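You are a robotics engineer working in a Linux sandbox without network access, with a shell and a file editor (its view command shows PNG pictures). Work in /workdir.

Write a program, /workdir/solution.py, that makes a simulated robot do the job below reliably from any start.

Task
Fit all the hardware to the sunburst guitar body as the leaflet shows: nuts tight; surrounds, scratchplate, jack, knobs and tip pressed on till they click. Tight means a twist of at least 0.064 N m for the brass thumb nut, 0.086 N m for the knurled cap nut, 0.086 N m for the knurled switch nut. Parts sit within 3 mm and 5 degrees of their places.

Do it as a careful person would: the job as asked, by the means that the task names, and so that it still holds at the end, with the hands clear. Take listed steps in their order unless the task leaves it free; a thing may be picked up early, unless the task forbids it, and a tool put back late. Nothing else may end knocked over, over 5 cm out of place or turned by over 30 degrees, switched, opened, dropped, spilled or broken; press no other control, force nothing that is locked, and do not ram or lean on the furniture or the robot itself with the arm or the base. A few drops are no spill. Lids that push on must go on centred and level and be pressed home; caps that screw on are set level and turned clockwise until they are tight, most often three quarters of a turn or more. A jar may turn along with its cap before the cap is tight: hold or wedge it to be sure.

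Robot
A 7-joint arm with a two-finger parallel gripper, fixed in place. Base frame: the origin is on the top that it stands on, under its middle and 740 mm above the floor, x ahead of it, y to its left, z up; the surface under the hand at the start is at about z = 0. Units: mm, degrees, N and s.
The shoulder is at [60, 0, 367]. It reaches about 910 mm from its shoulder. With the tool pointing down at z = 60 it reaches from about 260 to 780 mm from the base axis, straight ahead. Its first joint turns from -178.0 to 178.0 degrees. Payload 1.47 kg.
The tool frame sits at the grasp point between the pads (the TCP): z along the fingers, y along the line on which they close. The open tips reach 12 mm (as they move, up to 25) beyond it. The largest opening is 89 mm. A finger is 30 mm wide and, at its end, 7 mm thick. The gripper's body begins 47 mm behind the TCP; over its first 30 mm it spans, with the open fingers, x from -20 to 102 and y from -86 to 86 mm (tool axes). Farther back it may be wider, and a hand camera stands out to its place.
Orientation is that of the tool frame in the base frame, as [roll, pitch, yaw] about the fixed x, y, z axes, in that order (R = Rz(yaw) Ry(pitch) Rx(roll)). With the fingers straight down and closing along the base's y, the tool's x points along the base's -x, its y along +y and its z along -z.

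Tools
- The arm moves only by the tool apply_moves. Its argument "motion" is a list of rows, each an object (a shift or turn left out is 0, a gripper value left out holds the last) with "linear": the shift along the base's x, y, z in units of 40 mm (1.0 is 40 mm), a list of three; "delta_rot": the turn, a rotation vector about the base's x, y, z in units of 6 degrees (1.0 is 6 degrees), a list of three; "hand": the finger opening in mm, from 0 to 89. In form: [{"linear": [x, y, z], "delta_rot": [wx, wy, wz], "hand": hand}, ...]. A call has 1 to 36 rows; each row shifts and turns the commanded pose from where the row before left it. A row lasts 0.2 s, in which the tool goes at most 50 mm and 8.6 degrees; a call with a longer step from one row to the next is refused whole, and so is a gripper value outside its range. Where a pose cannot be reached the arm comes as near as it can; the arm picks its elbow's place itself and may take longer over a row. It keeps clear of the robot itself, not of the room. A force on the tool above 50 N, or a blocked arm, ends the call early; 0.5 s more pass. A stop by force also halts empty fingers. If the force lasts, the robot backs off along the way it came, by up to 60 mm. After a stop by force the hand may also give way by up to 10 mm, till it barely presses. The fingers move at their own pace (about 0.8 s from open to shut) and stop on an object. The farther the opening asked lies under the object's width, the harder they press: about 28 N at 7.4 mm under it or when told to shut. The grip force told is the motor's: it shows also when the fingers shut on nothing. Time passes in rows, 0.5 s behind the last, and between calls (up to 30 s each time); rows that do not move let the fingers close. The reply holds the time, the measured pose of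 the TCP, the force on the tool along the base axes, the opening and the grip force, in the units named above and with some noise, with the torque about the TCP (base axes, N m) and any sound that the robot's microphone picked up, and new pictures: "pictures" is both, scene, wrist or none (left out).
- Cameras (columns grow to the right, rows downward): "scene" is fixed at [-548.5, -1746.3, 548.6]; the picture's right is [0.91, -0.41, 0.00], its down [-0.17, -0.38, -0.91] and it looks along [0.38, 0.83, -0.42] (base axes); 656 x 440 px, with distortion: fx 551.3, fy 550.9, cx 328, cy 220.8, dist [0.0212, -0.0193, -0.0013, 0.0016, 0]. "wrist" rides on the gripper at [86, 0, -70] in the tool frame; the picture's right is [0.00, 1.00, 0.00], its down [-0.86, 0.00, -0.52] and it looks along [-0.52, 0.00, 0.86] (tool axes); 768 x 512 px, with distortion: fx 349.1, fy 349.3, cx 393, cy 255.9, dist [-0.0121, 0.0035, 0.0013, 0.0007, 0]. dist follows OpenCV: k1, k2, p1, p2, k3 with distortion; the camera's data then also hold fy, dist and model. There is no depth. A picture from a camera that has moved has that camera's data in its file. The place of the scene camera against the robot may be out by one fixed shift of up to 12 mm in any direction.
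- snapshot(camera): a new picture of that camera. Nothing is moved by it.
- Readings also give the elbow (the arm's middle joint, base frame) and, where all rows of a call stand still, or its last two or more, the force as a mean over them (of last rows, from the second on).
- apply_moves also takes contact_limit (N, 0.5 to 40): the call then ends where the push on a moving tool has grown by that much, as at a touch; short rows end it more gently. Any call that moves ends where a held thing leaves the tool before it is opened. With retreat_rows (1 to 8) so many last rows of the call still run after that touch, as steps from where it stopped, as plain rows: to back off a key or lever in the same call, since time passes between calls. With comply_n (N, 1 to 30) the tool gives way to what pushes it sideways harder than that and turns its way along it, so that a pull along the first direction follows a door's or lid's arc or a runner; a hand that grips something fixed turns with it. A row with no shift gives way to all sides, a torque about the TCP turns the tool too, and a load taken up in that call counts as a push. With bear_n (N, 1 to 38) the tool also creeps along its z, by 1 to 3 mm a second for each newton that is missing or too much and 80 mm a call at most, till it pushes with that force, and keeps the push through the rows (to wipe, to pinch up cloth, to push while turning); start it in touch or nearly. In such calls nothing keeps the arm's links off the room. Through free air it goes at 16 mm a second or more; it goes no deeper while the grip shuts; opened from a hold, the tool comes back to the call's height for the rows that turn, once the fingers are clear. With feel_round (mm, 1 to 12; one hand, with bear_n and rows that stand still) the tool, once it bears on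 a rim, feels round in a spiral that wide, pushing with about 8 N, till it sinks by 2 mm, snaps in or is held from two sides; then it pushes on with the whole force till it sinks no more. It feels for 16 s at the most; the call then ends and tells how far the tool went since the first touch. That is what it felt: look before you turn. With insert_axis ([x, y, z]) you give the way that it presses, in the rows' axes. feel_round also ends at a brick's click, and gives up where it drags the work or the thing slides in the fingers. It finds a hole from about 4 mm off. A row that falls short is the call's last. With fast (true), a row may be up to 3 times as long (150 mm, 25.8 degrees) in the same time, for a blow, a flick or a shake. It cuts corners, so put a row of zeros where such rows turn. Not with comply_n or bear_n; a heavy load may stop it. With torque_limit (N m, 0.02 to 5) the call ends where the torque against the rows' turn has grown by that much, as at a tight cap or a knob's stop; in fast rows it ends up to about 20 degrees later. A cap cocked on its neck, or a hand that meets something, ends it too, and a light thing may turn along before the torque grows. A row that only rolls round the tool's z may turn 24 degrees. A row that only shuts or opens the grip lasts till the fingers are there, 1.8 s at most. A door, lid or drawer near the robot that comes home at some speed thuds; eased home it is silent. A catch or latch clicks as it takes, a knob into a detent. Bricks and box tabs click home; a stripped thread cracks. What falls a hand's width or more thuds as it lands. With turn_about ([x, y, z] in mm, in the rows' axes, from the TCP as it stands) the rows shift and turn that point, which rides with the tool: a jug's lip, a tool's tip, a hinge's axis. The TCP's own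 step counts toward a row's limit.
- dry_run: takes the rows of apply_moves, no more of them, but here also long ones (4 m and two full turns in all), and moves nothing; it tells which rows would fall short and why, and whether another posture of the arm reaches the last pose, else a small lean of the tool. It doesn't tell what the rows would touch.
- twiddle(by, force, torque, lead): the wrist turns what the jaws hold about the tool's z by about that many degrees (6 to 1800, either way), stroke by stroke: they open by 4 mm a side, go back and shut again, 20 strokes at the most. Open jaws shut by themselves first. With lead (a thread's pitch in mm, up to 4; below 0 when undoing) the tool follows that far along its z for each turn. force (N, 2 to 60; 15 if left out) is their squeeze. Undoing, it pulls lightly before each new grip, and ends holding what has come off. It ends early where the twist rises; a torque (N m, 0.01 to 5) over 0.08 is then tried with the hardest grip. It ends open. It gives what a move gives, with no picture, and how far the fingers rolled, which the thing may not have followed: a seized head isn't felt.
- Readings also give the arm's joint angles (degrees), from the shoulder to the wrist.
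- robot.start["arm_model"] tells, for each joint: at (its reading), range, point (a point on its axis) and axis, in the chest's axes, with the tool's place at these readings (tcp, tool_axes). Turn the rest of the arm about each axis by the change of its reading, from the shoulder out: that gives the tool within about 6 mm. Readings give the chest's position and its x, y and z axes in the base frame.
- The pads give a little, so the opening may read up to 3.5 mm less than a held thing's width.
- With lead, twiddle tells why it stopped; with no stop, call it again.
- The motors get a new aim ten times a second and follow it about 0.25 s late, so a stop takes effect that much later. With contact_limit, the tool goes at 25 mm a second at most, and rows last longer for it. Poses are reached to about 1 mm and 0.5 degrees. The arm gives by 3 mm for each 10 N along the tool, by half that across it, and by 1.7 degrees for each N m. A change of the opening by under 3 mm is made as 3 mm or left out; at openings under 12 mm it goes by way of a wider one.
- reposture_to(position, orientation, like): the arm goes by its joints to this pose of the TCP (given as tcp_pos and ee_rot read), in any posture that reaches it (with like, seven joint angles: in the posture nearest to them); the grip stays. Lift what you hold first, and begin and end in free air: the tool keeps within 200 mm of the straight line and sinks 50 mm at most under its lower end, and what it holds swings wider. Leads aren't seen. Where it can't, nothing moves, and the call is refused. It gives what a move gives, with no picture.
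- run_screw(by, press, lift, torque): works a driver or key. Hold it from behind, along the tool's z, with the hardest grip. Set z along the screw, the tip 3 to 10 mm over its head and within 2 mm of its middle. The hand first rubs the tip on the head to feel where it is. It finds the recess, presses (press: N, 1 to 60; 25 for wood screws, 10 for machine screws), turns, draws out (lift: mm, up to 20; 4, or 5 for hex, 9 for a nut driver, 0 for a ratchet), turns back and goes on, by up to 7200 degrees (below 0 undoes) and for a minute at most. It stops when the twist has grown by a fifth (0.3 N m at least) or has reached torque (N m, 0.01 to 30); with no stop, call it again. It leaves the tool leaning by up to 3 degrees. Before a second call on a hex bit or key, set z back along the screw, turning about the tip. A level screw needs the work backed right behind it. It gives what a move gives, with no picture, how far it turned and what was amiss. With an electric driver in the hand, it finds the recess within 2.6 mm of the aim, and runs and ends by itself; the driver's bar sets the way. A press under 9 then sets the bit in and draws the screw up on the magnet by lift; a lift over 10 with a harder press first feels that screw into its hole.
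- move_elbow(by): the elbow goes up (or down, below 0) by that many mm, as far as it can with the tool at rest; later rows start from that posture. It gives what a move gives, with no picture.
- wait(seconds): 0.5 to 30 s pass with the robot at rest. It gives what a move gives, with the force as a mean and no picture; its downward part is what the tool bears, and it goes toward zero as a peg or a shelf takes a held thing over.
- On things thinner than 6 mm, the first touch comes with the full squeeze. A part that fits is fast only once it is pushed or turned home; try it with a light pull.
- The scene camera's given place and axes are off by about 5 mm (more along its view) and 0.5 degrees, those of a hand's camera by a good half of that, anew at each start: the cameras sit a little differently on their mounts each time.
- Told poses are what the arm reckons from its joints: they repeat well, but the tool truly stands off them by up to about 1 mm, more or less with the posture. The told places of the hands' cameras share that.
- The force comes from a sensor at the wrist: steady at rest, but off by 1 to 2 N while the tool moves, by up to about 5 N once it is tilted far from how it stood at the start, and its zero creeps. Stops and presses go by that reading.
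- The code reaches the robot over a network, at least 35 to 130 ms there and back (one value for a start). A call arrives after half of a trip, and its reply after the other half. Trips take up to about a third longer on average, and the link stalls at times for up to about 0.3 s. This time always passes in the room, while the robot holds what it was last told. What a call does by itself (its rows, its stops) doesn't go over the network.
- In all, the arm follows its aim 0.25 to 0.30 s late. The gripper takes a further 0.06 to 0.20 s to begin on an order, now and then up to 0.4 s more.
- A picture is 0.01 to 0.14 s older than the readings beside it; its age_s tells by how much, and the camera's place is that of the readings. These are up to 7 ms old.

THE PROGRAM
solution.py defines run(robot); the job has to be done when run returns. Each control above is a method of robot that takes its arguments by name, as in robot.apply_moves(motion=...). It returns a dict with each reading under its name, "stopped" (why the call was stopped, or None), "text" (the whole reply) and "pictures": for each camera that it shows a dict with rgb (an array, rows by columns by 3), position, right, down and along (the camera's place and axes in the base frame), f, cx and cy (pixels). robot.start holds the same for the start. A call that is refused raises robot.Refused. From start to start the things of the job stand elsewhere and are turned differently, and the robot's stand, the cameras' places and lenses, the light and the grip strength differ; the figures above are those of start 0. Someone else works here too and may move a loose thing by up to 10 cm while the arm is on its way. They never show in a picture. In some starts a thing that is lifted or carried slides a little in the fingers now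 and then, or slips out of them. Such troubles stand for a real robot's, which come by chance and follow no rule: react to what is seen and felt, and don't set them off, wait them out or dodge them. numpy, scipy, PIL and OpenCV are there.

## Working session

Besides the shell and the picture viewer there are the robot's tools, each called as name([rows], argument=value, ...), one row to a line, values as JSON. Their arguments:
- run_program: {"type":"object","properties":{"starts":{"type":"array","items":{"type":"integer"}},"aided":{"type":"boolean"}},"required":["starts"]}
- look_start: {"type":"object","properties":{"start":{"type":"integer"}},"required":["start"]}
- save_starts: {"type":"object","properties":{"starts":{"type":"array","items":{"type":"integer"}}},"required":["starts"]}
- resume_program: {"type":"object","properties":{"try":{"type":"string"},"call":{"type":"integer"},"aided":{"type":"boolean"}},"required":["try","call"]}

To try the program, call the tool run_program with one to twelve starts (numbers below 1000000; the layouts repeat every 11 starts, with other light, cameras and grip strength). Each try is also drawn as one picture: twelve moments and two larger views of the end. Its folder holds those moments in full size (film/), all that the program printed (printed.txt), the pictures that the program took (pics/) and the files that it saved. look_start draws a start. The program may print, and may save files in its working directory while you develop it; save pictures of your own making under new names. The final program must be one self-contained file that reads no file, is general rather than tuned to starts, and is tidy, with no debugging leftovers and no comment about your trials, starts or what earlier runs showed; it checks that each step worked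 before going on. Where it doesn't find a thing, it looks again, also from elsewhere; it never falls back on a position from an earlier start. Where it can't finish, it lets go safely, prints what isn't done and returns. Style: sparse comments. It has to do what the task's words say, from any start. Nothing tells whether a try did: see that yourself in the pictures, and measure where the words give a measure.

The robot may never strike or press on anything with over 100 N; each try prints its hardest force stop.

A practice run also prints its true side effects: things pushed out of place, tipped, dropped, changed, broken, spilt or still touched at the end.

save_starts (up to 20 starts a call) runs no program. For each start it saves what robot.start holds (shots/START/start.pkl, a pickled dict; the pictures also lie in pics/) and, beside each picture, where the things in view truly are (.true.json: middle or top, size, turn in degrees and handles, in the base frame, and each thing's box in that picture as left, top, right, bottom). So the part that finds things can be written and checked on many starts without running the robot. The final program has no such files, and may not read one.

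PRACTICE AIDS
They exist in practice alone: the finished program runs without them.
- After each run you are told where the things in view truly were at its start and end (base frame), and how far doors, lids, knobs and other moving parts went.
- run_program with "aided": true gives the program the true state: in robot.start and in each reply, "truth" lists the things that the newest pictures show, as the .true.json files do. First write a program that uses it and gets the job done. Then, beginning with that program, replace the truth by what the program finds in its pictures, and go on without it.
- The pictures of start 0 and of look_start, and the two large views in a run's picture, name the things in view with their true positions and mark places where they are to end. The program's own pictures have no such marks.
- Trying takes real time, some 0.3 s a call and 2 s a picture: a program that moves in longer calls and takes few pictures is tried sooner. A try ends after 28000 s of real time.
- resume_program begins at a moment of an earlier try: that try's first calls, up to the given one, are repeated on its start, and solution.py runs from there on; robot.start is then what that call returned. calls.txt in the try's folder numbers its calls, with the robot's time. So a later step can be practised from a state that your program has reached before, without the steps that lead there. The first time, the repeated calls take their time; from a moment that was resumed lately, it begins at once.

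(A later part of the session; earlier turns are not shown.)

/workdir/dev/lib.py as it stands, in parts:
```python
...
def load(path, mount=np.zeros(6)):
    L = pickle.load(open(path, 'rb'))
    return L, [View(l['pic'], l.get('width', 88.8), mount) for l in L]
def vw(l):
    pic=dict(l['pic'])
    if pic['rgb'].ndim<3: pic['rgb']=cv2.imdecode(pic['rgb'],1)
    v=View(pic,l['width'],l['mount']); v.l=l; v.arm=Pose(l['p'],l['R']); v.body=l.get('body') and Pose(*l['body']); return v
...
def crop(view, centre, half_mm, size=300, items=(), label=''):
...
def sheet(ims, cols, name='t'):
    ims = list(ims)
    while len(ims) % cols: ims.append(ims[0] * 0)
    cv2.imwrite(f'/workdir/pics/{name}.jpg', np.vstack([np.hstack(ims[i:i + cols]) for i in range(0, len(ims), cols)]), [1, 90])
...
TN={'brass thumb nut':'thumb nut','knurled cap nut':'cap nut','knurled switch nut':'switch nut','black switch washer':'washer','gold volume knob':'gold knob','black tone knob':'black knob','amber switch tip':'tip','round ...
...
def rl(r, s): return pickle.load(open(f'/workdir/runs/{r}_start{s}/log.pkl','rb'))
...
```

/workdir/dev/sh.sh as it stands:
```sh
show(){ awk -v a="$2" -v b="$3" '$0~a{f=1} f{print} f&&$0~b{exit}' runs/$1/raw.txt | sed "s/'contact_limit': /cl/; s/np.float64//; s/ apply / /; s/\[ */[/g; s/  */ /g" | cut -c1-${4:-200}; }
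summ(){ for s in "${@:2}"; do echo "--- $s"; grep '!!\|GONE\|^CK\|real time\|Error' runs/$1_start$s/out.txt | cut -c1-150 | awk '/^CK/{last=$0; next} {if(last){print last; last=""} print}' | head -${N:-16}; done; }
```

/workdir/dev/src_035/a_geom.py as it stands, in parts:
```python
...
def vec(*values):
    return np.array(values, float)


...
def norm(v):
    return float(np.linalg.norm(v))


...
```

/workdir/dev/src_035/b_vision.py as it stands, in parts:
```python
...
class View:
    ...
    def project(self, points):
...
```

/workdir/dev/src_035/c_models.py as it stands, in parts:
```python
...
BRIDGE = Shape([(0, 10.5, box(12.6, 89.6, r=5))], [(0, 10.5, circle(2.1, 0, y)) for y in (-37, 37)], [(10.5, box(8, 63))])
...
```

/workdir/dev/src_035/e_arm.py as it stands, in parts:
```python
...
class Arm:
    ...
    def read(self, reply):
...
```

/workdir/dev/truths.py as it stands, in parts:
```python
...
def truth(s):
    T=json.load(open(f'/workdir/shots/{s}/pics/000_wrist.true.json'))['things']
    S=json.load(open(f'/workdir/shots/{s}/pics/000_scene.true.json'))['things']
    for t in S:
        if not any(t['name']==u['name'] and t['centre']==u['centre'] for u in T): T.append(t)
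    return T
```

```bash
cd /workdir; . dev/sh.sh; show 035_start53 'inspect v44' 'gap v48' 230 | head -26 | cut -c1-230; cat > /tmp/v2.py <<'EOF'
exec(open('/workdir/dev/lib.py').read())
ims=[]
def add(run,s,i,name,half,k=(0,1,2)):
    L=rl(run,s)
    T=[t for e in L[i-2:i+1] for t in (e['truth'] or []) if TN.get(t['name'])==name]
    v=vw(L[i]); T=min(T,key=lambda t:norm(v.project(vec(*t['centre']))-(384,256)))
    for d in k: ims.append(crop(vw(L[i-d]),vec(*T['centre']),half,250,label=f"{name} t{T['tilt']}"))
add('035',53,34,'thumb nut',18); add('035',53,44,'thumb nut',18)
add('035',49,330,'washer',24); add('035',49,353,'washer',24)
add('035',50,68,'bridge',50); add('035',50,78,'bridge',50)
add('035',50,64,'bridge',50); add('035',50,101-7,'bridge',50)
sheet(ims,6)
EOF
python3 /tmp/v2.py
```

```text
## inspect v44 thumb nut [338.9 7.1 12.9] t0 s0.69 [true-est [0.8 0.5 0.1] t180]
119 t237 1 28.5 -> [340.2 4.3 39. ] [179.8 -1.2 69.5] F [-0.5 -0.5 0.1] Mz 0.01 w 28.3 [2 7 6 163 1 10 -62]
120 t240 repos 0 -> [338.6 6.6 45.4] [-179.7 0.1 -45. ] F [-0.5 -0.6 0. ] Mz 0.01 w 28.3 [13 5 -4 162 2 12 53]
121 t241 1 {'pictures': 'wrist'} -> [338.5 6.7 45.3] [-179.8 0.1 -44.9] F [-0.4 -0.6 -0.1] Mz 0.01 w 28.3 [13 5 -4 162 2 12 53]
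122 t243 10 [0.3 -0.6 -45.6] {cl6.0} -> [339.5 6.4 -0.4] [179.9 -0.3 -44.9] F [-0.3 -0.6 0. ] Mz 0.0 w 28.3 [11 18 -1 160 0 2 54]
123 t245 5 [-0.2 0.3 -8.9] {cl4.0} -> [339.7 6.2 -8.9] [179.8 0.4 -44.9] F [-0.2 -0.8 0.1] Mz 0.01 w 28.3 [9 20 0 159 1 1 54]
124 t246 1 11.5 -> [339.6 6.2 -8.9] [179.8 0.4 -45.4] F [-0.4 -0.7 0.2] Mz 0.01 w 19.9 [9 20 0 159 1 1 54]
125 t249 11 [0. 0. 54.6] {cl8} -> [339.4 6.6 45.6] [179.8 0.4 -45.4] F [-0.3 -0.6 -0.1] Mz 0.01 w 19.9 [9 5 0 162 1 14 54]
## take thumb nut lean 0>0 roll -54 bite 4.8 w19.9 miss [-0.5 0. 0.4]
126 t250 repos 0 -> [370.9 -6.4 65.3] [179.8 0.4 -45.4] F [-0.3 -0.5 0. ] Mz 0.01 w 19.9 [6 2 -2 160 1 19 48]
127 t251 repos 0 -> [399.4 -24. 85.5] [179.8 0.4 -45.5] F [-0.3 -0.6 0. ] Mz 0.01 w 19.9 [3 -2 -5 159 0 24 43]
128 t252 repos 0 -> [350.9 23.4 86.3] [179.7 0.4 -25.9] F [-0.3 -0.7 -0.1] Mz 0.01 w 19.9 [9 -2 0 158 0 24 36]
129 t253 repos 0 -> [292.6 60.3 86.5] [179.8 0.4 -7. ] F [-0.3 -0.8 0. ] Mz 0.01 w 19.9 [15 -1 6 157 0 24 28]
130 t254 repos 0 -> [227.8 84. 87.1] [179.8 -0.1 12.7] F [-0.3 -0.7 -0.1] Mz 0.0 w 19.9 [21 -1 12 157 0 24 21]
131 t256 repos 0 -> [158.7 93.6 86.7] [-179.9 0.3 31.9] F [-0.3 -0.6 -0.2] Mz 0.01 w 19.9 [27 0 18 156 1 24 13]
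132 t257 repos 0 -> [88. 90. 87.7] [179.9 0.2 51.5] F [-0.4 -0.7 -0.3] Mz 0.01 w 19.9 [33 0 24 156 0 25 6]
133 t258 repos 0 -> [19.8 70.4 87.8] [180. -0.2 70.9] F [-0.3 -0.6 -0.1] Mz 0.01 w 19.9 [39 0 30 155 0 24 -1]
134 t260 repos 0 -> [-44. 36.7 87.5] [-179.7 0. 90. ] F [-0.2 -0.6 0. ] Mz 0.02 w 19.9 [45 1 36 155 -1 24 -8]
135 t261 1 {'pictures': 'wrist'} -> [-43.6 37.1 87.5] [-179.7 -0.1 90. ] F [-0.1 -0.8 0. ] Mz 0.01 w 19.9 [44 1 36 155 -1 24 -8]
## aim v46 held [-0.5 -0.8 25.9] t0.3 s0.63 [true-est [-0.2 0.8 0.5] t179] body [-0.2 -0.2] 0.04 s0.60
136 t263 5 [0.3 0.6 -21.6] {cl8} -> [-44.1 37.8 66.3] [179.8 -0.1 90.1] F [-0.2 -0.7 -0.3] Mz 0.02 w 19.9 [45 7 34 154 -12 20 0]
137 t263 1 {'pictures': 'wrist'} -> [-43.8 37.6 66.2] [179.8 -0.1 90.1] F [-0.2 -0.7 0. ] Mz 0.01 w 19.9 [45 7 34 154 -12 20 0]
## aim v47 held [-0.1 -0.5 25.8] t0.2 s0.69 [true-est [0.1 1.3 -0.3] t180] body [-0.4 -0. ] 0.04 s0.57
138 t265 3 [0. 0.1 -11.4] {cl6} -> [-43.2 37.6 55. ] [179.8 -0.1 90.1] F [-0.3 -0.7 -0.1] Mz 0.01 w 19.9 [47 10 31 154 -17 18 3]
139 t268 12 [-0.5 0.2 -22.2] {cl4.0} -> [-44. 38.1 33.4] [-179.8 0.5 90.1] F [-0.3 -0.8 -0.2] Mz 0.01 w 19.9 [51 15 26 152 -24 16 9]
## insert off [-0.3 0.7 4.6] F[-0.3 -0.8 -0.2] clicks 0
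```

View /workdir/pics/t.jpg

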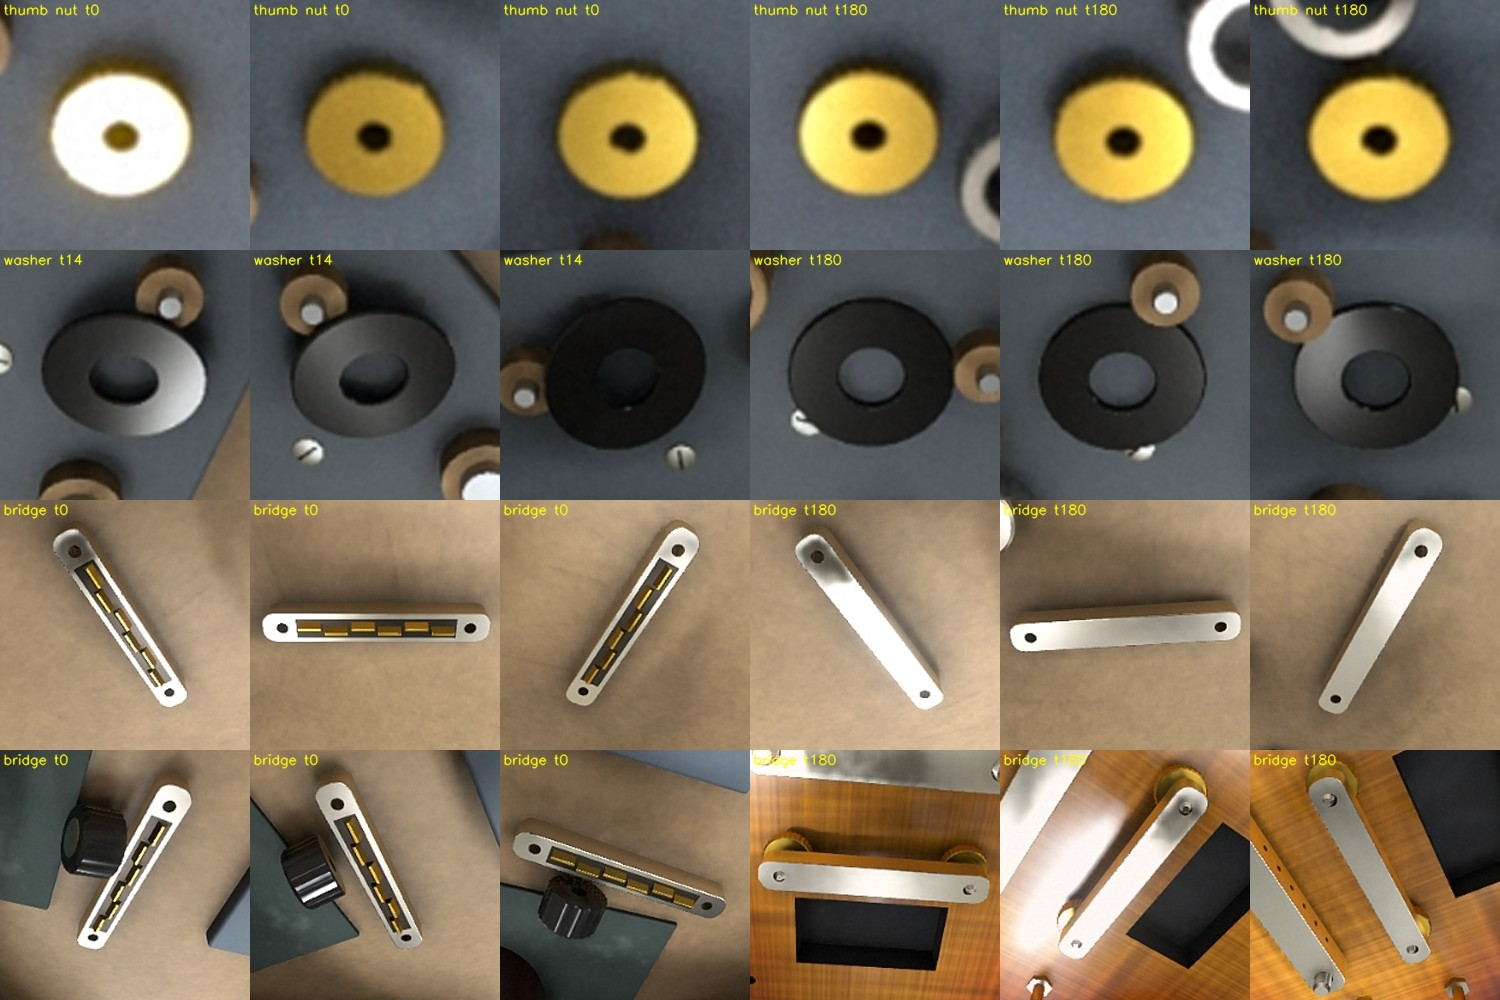

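```bash
cd /workdir; . dev/sh.sh; show 035_start53 'insert off' 'gap v48' 250 | head -9 | cut -c1-250;  echo; show 035_start47 'insert off' 'gap v' 250 | head -7 | cut -c1-250; grep -h "insert off" runs/035_start{44,45,47,49,50,51,52}/out.txt | head -0; for s in 44 45 47 50 51; do grep -A8 "^== thumb\|^== switch\|^== cap" runs/035_start$s/out.txt | grep -o "insert off.*F\|screw.*" | tr '\n' ' ' | sed 's/  */ /g' | cut -c1-400; echo; done; grep -h "tilt.: 1[0-9][0-9]" -r shots/*/pics/*.true.json | head -3; python3 - <<'EOF'
import pickle,collections
T=pickle.load(open('/workdir/dev/truth.pkl','rb'))
d=collections.defaultdict(set)
for s in T:
    for t in T[s] if isinstance(T,dict) else s: d[t['name']].add(t.get('tilt'))
for k,v in d.items(): print(k,sorted(x for x in v if x is not None))
EOF
```

```text
## insert off [-0.3 0.7 4.6] F[-0.3 -0.8 -0.2] clicks 0
140 t275 twidd 0 {'by': 75.03095850540535, 'force': 15, 'lead': 0.7, 'torque': 0.1} -> [-44.1 38. 32.9] [-180. 0.3 15.3] F [-0.1 -0.7 0.1] Mz 0.01 w 30.8 fingers rolled: 75.0 ; strokes: 2 [67 14 12 154 -11 14 74]
141 t279 18 [0. 0. -4.9] -> [-43.7 38.1 27.8] [179.7 0. 165. ] F [-0.1 -0.7 0.3] Mz 0.02 w 30.8 [36 20 37 151 -43 17 -52]
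142 t287 twidd 0 {'by': 149.9327038195932, 'force': 15, 'lead': 0.7, 'torque': 0.1} -> [-43.3 38.3 27.7] [-179.7 -0.1 14.8] F [-0.1 -0.7 0.1] Mz 0.01 w 29.6 fingers rolled: 150.0 ; strokes: 2 [69 14 10 154 -12 12 75]
143 t291 18 -> [-42.6 37.5 27.4] [179.9 0.1 165.2] F [-0.2 -0.6 0.1] Mz 0.02 w 29.6 [35 20 38 151 -44 18 -52]
144 t300 twidd 0 {'by': 150.132878352607, 'force': 15, 'lead': 0.7, 'torque': 0.1} -> [-42.6 37.9 27.2] [-179.9 0. 15. ] F [-0.1 -0.7 0.1] Mz 0.02 w 29.3 fingers rolled: 150.0 ; strokes: 2 [68 15 11 154 -13 12 76]
145 t304 18 -> [-43.1 37.3 26.8] [179.6 0.1 165.4] F [-0.1 -0.4 0.2] Mz 0.01 w 29.3 [35 20 38 151 -45 17 -51]
146 t312 twidd 0 {'by': 150.33340196228178, 'force': 15, 'lead': 0.7, 'torque': 0.1} -> [-42.8 38.1 27. ] [-179.8 0.1 15. ] F [-0.1 -0.5 0.3] Mz 0.01 w 29.6 fingers rolled: 150.0 ; strokes: 2 [67 15 11 154 -13 12 76]
147 t316 18 [0. 0. 1.] -> [-42.2 38.1 28.3] [179.6 -0.1 165. ] F [-0.1 -0.6 0.3] Mz 0.01 w 29.6 [33 20 39 151 -45 18 -51]

## insert off [0.3 0.7 4.7] F[0.6 -1.5 1.4] clicks 0
137 t272 twidd 0 {'by': 74.87550462819382, 'force': 15, 'lead': 0.7, 'torque': 0.1} -> [-43.5 38.3 32.7] [-180. -0.3 15.2] F [0.5 -0.4 0.6] Mz 0.0 w 29.6 fingers rolled: 75.0 ; strokes: 2 [73 13 7 154 -8 13 72]
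138 t276 18 [0. 0. -4.7] -> [-44.5 38.6 27.9] [179.7 0. 165.9] F [0.7 -0.4 0.2] Mz 0.0 w 29.6 [40 18 34 152 -40 16 -56]
139 t284 twidd 0 {'by': 150.47585369368977, 'force': 15, 'lead': 0.7, 'torque': 0.1} -> [-42.9 38.8 27.2] [-180. -0.1 15.4] F [0.2 -0.7 0.2] Mz -0.01 w 29.2 fingers rolled: 150.0 ; strokes: 2 [72 14 7 154 -9 12 72]
140 t288 18 -> [-43.3 39. 27.5] [-179.9 0.4 165.4] F [0.4 -0.5 0.2] Mz -0.01 w 29.2 [38 19 35 151 -41 17 -54]
141 t297 twidd 0 {'by': 149.97515556695114, 'force': 15, 'lead': 0.7, 'torque': 0.1} -> [-43.8 37.9 27. ] [180. 0. 14.9] F [0.5 -0.4 0.5] Mz 0.0 w 29.2 fingers rolled: 150.0 ; strokes: 2 [71 14 8 154 -10 12 74]
142 t301 18 [0. 0. 1.] -> [-44. 38.5 28.6] [179.8 -0.1 165.9] F [0.1 -0.4 0.1] Mz -0.01 w 29.2 [36 19 37 151 -42 17 -54]
insert off [ 0.2 -0.4 5. ] F screw True off [-0.4 0.1 -0. ] insert off [-0. -0.4 4.3] F screw True off [ 0.5 -0.9 -0.4] insert off [-0.6 0.2 8.2] F screw True off [-0.6 0.2 0.9] 

insert off [ 0.4 -0.1 11.1] F screw True off [ 0.2 0.5 -0.3] insert off [ 0.1 -0. 4.6] F screw True off [ 1.5 -1.2 -1.2] insert off [-0.2 -0. 7.4] F screw True off [-0.5 -0.4 -2.6] insert off [-0.5 0.2 6.2] F screw True off [-0. 0.4 -0.2] 

insert off [0.3 0.7 4.7] F screw True off [0.4 0.6 0. ] insert off [ 0.5 -0.3 5.4] F insert off [0.6 0.4 7.6] F screw True off [-0.9 -0.4 0.4] insert off [-0.6 -0.2 7.7] F screw True off [-0.9 -0.7 -1.2] 

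insert off [-0.8 0.4 5.5] F screw True off [-1.2 0.6 -0.6] insert off [-0.1 0.1 4.2] F insert off [ 1.5 -0.1 4.9] F screw True off [ 0.7 -1.5 -0.2] insert off [-0.1 0.4 6.2] F screw True off [-0.7 -0.4 -0.7] 

insert off [ 0.2 -0.3 4.6] F screw True off [ 0.9 -0.3 0.9] insert off [-0. -0.3 4.6] F screw True off [ 0.4 -0.3 -1.8] insert off [-0.2 -0.2 7.4] F screw True off [-0. 0.1 0.3] insert off [-0.4 -0.7 7.5] F screw True off [-1.2 -0.1 -2.1] insert off [-0.3 -0.1 6.1] F screw True off [ 0.5 -0.1 -1.4] 

{"time_s": 0.0, "things": [{"name": "guitar bridge", "centre": [543.0, 265.0, 7.0], "size": [13.0, 90.0, 13.0], "yaw": 151.0, "tilt": 0, "foot_top_z": [0.0, 13.0], "box": [387, 124, 398, 132]}, {"name": "guitar tailpiece", "centre": [290.0, 110.0, 7.0], "size": [18.0, 102.0, 13.0], "yaw": -45.0, "tilt": 0, "foot_top_z": [0.0, 13.0], "box": [330, 133, 348, 142]}, {"name": "nickel humbucker", "centre": [1.0, 538.0, 13.0], "size": [38.0, 70.0, 26.0], "yaw": -72.0, "tilt": 0, "foot_top_z": [0.0, 26.0], "box": [300, 90, 312, 97]}, {"name": "black humbucker", "centre": [-208.0, 345.0, 13.0], "size": [38.0, 70.0, 26.0], "yaw": 74.0, "tilt": 0, "foot_top_z": [0.0, 26.0], "box": [255, 101, 264, 109]}, {"name": "blue block battery", "centre": [406.0, 196.0, 9.0], "size": [48.0, 26.0, 17.0], "yaw": 64.0, "tilt": 0, "foot_top_z": [0.0, 17.0], "box": [359, 127, 369, 135]}, {"name": "black switch washer", "centre": [401.0, -29.0, 18.0], "size": [32.0, 30.0, 2.0], "yaw": -45.0, "tilt": 0, "foot_top_z": [17.0, 20.0]}, {"name": "brass thumb nut", "centre": [333.0, -54.0, 13.0], "size": [20.0, 19.0, 6.0], "yaw": -33.0, "tilt": 0, "foot_top_z": [10.0, 16.0]}, {"name": "knurled cap nut", "centre": [306.0, 15.0, 16.0], "size": [18.0, 18.0, 12.0], "yaw": -35.0, "tilt": 0, "foot_top_z": [10.0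, 22.0]}, {"name": "knurled cap nut", "centre": [272.0, -23.0, 16.0], "size": [18.0, 18.0, 12.0], "yaw": -42.0, "tilt": 0, "foot_top_z": [10.0, 22.0]}, {"name": "cream scratchplate", "centre": [484.0, 107.0, 7.0], "size": [114.0, 50.0, 13.0], "yaw": -60.0, "tilt": 0, "foot_top_z": [0.0, 13.0], "box": [372, 135, 385, 147]}, {"name": "knurled switch nut", "centre": [382.0, 35.0, 14.0], "size": [20.0, 19.0, 8.0], "yaw": -32.0, "tilt": 0, "foot_top_z": [10.0, 18.0]}, {"name": "amber switch tip", "centre": [520.0, 80.0, 19.0], "size": [12.0, 12.0, 17.0], "yaw": 90.0, "tilt": 90, "foot_top_z": [11.0, 26.0]}, {"name": "gold volume knob", "centre": [446.0, 128.0, 12.0], "size": [25.0, 25.0, 16.0], "yaw": -92.0, "tilt": 90, "foot_top_z": [-3.0, 27.0]}, {"name": "gold volume knob", "centre": [289.0, 66.0, 8.0], "size": [25.0, 25.0, 16.0], "yaw": -159.0, "tilt": 180, "foot_top_z": [0.0, 16.0], "box": [335, 139, 340, 144]}, {"name": "black tone knob", "centre": [351.0, -2.0, 21.0], "size": [25.0, 25.0, 16.0], "yaw": -154.0, "tilt": 20, "foot_top_z": [9.0, 34.0], "box": [344, 145, 350, 151]}, {"name": "black tone knob", "centre": [592.0, 247.0, 8.0], "size": [25.0, 25.0, 16.0], "yaw": -98.0, "tilt": 180, "foot_top_z": [0.0, 16.0], "box": [399, 128, 404, 133]}]}
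{"time_s": 0.0, "things": [{"name": "guitar bridge", "centre": [543.0, 265.0, 7.0], "size": [13.0, 90.0, 13.0], "yaw": 151.0, "tilt": 0, "foot_top_z": [0.0, 13.0], "box": [271, 318, 288, 333]}, {"name": "guitar tailpiece", "centre": [290.0, 110.0, 7.0], "size": [18.0, 102.0, 13.0], "yaw": -45.0, "tilt": 0, "foot_top_z": [0.0, 13.0], "box": [97, 143, 186, 210]}, {"name": "nickel humbucker", "centre": [1.0, 538.0, 13.0], "size": [38.0, 70.0, 26.0], "yaw": -72.0, "tilt": 0, "foot_top_z": [0.0, 26.0]}, {"name": "black humbucker", "centre": [-208.0, 345.0, 13.0], "size": [38.0, 70.0, 26.0], "yaw": 74.0, "tilt": 0, "foot_top_z": [0.0, 26.0]}, {"name": "blue block battery", "centre": [406.0, 196.0, 9.0], "size": [48.0, 26.0, 17.0], "yaw": 64.0, "tilt": 0, "foot_top_z": [0.0, 17.0], "box": [214, 243, 254, 274]}, {"name": "black switch washer", "centre": [401.0, -29.0, 18.0], "size": [32.0, 30.0, 2.0], "yaw": -45.0, "tilt": 0, "foot_top_z": [17.0, 20.0], "box": [54, 250, 80, 270]}, {"name": "brass thumb nut", "centre": [333.0, -54.0, 13.0], "size": [20.0, 19.0, 6.0], "yaw": -33.0, "tilt": 0, "foot_top_z": [10.0, 16.0], "box": [15, 204, 36, 221]}, {"name": "knurled cap nut", "centre": [306.0, 15.0, 16.0], "size": [18.0, 18.0, 12.0], "yaw": -35.0, "tilt": 0, "foot_top_z": [10.0, 22.0], "box": [57, 184, 79, 201]}, {"name": "knurled cap nut", "centre": [272.0, -23.0, 16.0], "size": [18.0, 18.0, 12.0], "yaw": -42.0, "tilt": 0, "foot_top_z": [10.0, 22.0], "box": [9, 157, 34, 174]}, {"name": "cream scratchplate", "centre": [484.0, 107.0, 7.0], "size": [114.0, 50.0, 13.0], "yaw": -60.0, "tilt": 0, "foot_top_z": [0.0, 13.0], "box": [152, 290, 226, 327]}, {"name": "knurled switch nut", "centre": [382.0, 35.0, 14.0], "size": [20.0, 19.0, 8.0], "yaw": -32.0, "tilt": 0, "foot_top_z": [10.0, 18.0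], "box": [100, 238, 119, 254]}, {"name": "amber switch tip", "centre": [520.0, 80.0, 19.0], "size": [12.0, 12.0, 17.0], "yaw": 90.0, "tilt": 90, "foot_top_z": [11.0, 26.0], "box": [168, 320, 180, 332]}, {"name": "gold volume knob", "centre": [446.0, 128.0, 12.0], "size": [25.0, 25.0, 16.0], "yaw": -92.0, "tilt": 90, "foot_top_z": [-3.0, 27.0], "box": [182, 276, 205, 294]}, {"name": "gold volume knob", "centre": [289.0, 66.0, 8.0], "size": [25.0, 25.0, 16.0], "yaw": -159.0, "tilt": 180, "foot_top_z": [0.0, 16.0], "box": [92, 165, 122, 189]}, {"name": "black tone knob", "centre": [351.0, -2.0, 21.0], "size": [25.0, 25.0, 16.0], "yaw": -154.0, "tilt": 20, "foot_top_z": [9.0, 34.0], "box": [54, 217, 82, 238]}, {"name": "black tone knob", "centre": [592.0, 247.0, 8.0], "size": [25.0, 25.0, 16.0], "yaw": -98.0, "tilt": 180, "foot_top_z": [0.0, 16.0], "box": [283, 347, 294, 363]}]}
guitar bridge [0]
guitar tailpiece [0]
nickel humbucker [0]
blue block battery [0]
black switch washer [0, 14, 15]
brass thumb nut [0, 22, 24, 26]
knurled cap nut [0, 26, 27, 28]
cream pickup surround [0]
cream scratchplate [0]
knurled switch nut [0, 23]
amber switch tip [0, 90]
gold volume knob [0, 20, 21, 87, 90, 180]
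black tone knob [0, 20, 74, 90, 180]
black humbucker [0]
round jack cup [0]
guitar body leaflet [0]
sunburst guitar body [0]
geared string post [0]
grey stock carton [0]
purple plug [0]
yellow stock carton [0]
red stock carton [0]
brown stock carton [0]
black plug [0]
white plug [0]
red plug [0]
green stock carton [0]
blue stock carton [0]
black lead []
```

```bash
cd /workdir
f(){ grep -h "!!\|INJ\|GONE\|^CK\|look_about\|take_stock\|lay \|ROLL\|inspect\|gap\|redisc\|drag" runs/035_start$1/out.txt | sed 's/  */ /g; s/\[ /[/g; s/ call=.*//; s/true-est/te/' | cut -c1-100; }; f 52 | grep -v "look_about.*missing \[\]" | head -100
```

```text
 take_stock 20 missing []
CK n=0 t=139.0
 inspect v36 tailpiece [282.1 31.2 6.5] t0 s0.63 [te [0.3 1.5 0.5] t0]
 INJECTED drop tailpiece [392.9 -27.8 84.9] 10.4
 !! lay t210 v37: the part has left the fingers
 inspect v48 tailpiece ROLL0 [390.8 -105.1 12.8] t0 s0.30 [te [3.4 2. 7.2] t25]
 inspect v51 thumb nut [380.7 -122.9 17. ] t27 s0.46 [te [0.9 1.3 0. ] t26]
 lay [450.5 -230.1 4.7] t12
 inspect v57 tailpiece ROLL0 [400.7 -102.2 19. ] t0 s0.31 [te [-4.4 -0.2 2. ] t57]
 !! take t340 v58: the fingers met something above the tailpiece
 inspect v63 tailpiece [396.2 -103.4 19.9] t26 s0.65 [te [0.1 1. 0.1] t24]
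 inspect v66 cap nut [406.9 -70.6 19.5] t30 s0.48 [te [0.5 2.2 -0.5] t31]
 lay [509.3 -289.6 7.3] t0
 inspect v70 tailpiece [396.2 -103.5 19.9] t25 s0.62 [te [0.1 1.1 0.1] t24]
 inspect v73 cap nut [353.8 -57.4 15.9] t0 s0.58 [te [0.5 2.2 0.1] t0]
 lay [449.7 -330.4 5.8] t0
 inspect v77 tailpiece [396.4 -103.4 19.8] t25 s0.62 [te [-0.1 1. 0.2] t24]
 !! mount t500 v77: the fingers have no room at the tailpiece
 inspect v82 tailpiece [396.3 -103.6 19.8] t24 s0.63 [te [0. 1.2 0.2] t24]
 !! mount t525 v82: the fingers have no room at the tailpiece
 inspect v87 tailpiece [396.3 -103.6 19.9] t24 s0.62 [te [0. 1.2 0.1] t24]
 !! mount t549 v87: the fingers have no room at the tailpiece
 inspect v92 tailpiece [396.3 -103.6 19.8] t24 s0.64 [te [-0. 1.2 0.2] t24]
 !! mount t574 v92: the fingers have no room at the tailpiece
 inspect v97 tailpiece [396.4 -103.7 19.9] t24 s0.64 [te [-0.1 1.3 0.1] t24]
 !! mount t597 v97: the fingers have no room at the tailpiece
 !! SKIP the fingers have no room at the tailpiece
 inspect v100 jack [274. 148.1 11. ] t0 s0.36 [te [0.7 2. 0. ] t0]
 INJECTED drop jack [267. 118.9 117.9] 17.6
 !! insert t642 v101: the part has left the fingers
 look_about v107 [266.6 119.6 0. ] missing ['jack']
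 gap v110 -5.7 [te [455.8 216.2 -32.7] t60]
 rediscover -5.7
 gap v114 -5.1 [te [456.2 215.8 -32.7] t60]
 gap v118 -5.2 [te [456.1 215.3 -32.7] t60]
 gap v122 -5.3 [te [456.2 215.2 -32.7] t60]
 gap v126 -5.2 [te [456.4 214.9 -32.7] t60]
CK n=2 t=848.8
 inspect v129 nickel pickup GONE
 !! drag t865 v129: a part has moved
 !! drag t874 v131: the fingers have no room at the surround
 !! drag t892 v133: the fingers have no room at the surround
 !! drag t909 v135: the fingers have no room at the surround
 !! drag t927 v137: the fingers have no room at the surround
 !! drag t944 v139: the fingers have no room at the surround
 !! drag t961 v141: the fingers have no room at the surround
 !! SKIP the fingers have no room at the surround
 !! drag t961 v141: the fingers have no room at the surround
 !! drag t984 v143: the fingers have no room at the surround
 !! drag t1001 v145: the fingers have no room at the surround
 !! drag t1019 v147: the fingers have no room at the surround
 !! drag t1037 v149: the fingers have no room at the surround
 !! drag t1055 v151: the fingers have no room at the surround
 !! drag t1073 v153: the fingers have no room at the surround
 !! SKIP the fingers have no room at the surround
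 inspect v156 washer [420.9 -19.8 18.2] t0 s0.54 [te [0.4 1. -0.2] t0]
 INJECTED drop washer [268.6 73.6 126.1] 23.2
 !! insert t1114 v157: the part has left the fingers
 look_about v163 [266.3 65.6 0. ] missing ['nickel pickup']
 inspect v166 washer [248.7 38.9 1.2] t0 s0.59 [te [0.4 1.4 -0.2] t0]
 gap v170 1.0 [te [-0.1 0.9 -0.2] t0]
CK n=5 t=1199.7
 inspect v173 switch nut [317.1 -20.5 20.8] t0 s0.53 [te [0.2 1.8 0.2] t0]
 INJECTED drop switch nut [147.4 78. 133.6] 11.6
 !! insert t1236 v174: the part has left the fingers
 inspect v183 switch nut [156.1 57.9 48.8] t0 s0.49 [te [-0.5 1.6 1.2] t9]
 gap v187 0.4 [te [0.4 1. -0.2] t0]
CK n=6 t=1528.2
 inspect v190 gold knob [457.5 -19.7 7.5] t0 s0.55 [te [0.5 1.1 0.5] t0]
 INJECTED drop gold knob [489. 45.4 86.8] 16.4
 !! lay t1569 v191: the part has left the fingers
 inspect v202 gold knob [477.2 69.4 12.5] t88 s0.42 [te [0.1 1.2 -0.5] t87]
 lay [509.9 170. 9.7] t1
 inspect v206 gold knob [510.2 169.5 7.5] t0 s0.51 [te [0.5 1.7 0.5] t0]
 gap v210 -0.0 [te [-1.5 0.3 0.2] t0]
CK n=7 t=1733.0
 inspect v213 gold knob [385.8 192.8 7.5] t0 s0.49 [te [0.3 1.7 0.5] t0]
 INJECTED drop gold knob [389.9 138.6 123.7] 16.8
 !! insert t1770 v214: the part has left the fingers
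 inspect v225 gold knob [371.2 199.8 12.3] t89 s0.49 [te [-0.7 1.7 -0.3] t90]
 !! take t1845 v226: the fingers met something above the gold knob
 inspect v233 gold knob [370.9 199.8 12.4] t89 s0.49 [te [-0.4 1.7 -0.4] t90]
 lay [510.2 169.5 9.4] t0
 inspect v237 gold knob [511.2 168. 7.5] t0 s0.55 [te [-0.5 1.8 0.5] t0]
 gap v241 -0.2 [te [-1.2 1. 0.2] t0]
CK n=8 t=2000.8
 inspect v244 black knob [480.1 90.6 7.5] t0 s0.57 [te [0.7 1.9 0.5] t0]
 INJECTED drop black knob [480.3 90.6 83.9] 16.8
 !! leave t2033 v245: the part has left the fingers
 inspect v254 black knob [572.1 137.6 7.5] t180 s0.63 [te [0.3 2.2 0.5] t180]
 lay [269.4 190.7 16.4] t90
 inspect v260 black knob [273.5 186.7 12.5] t88 s0.57 [te [0.2 2.3 -0.5] t90]
 lay [510.3 89.7 12.1] t88
 inspect v266 black knob [511.4 87.3 12.4] t89 s0.51 [te [0.5 1.2 -0.4] t90]
 lay [510. 170.5 8.7] t0
 inspect v270 black knob [510.4 169.1 7.5] t0 s0.59 [te [0.2 2.1 0.5] t0]
 gap v274 0.2 [te [-1.6 0.4 0.2] t0]
CK n=9 t=2320.7
 inspect v275 black knob [255.8 322. 7.5] t0 s0.67 [te [2.3 -0.9 0.5] t0]
 inspect v278 battery [290. 309.7 8.2] t0 s0.63 [te [-0. 0.9 0.8] t0]
```

```bash
cd /workdir; ls; wc -l src/*.py
```

```text
dev
pics
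runs
shots
solution.py
src
start0
   267 src/a_geom.py
   149 src/b_vision.py
   154 src/c_models.py
    70 src/d_find.py
   248 src/d_search.py
   186 src/e_arm.py
   300 src/f_bench.py
   169 src/g_scout.py
   219 src/h_grips.py
   130 src/i_hand.py
   292 src/j_job.py
  2184 total
```

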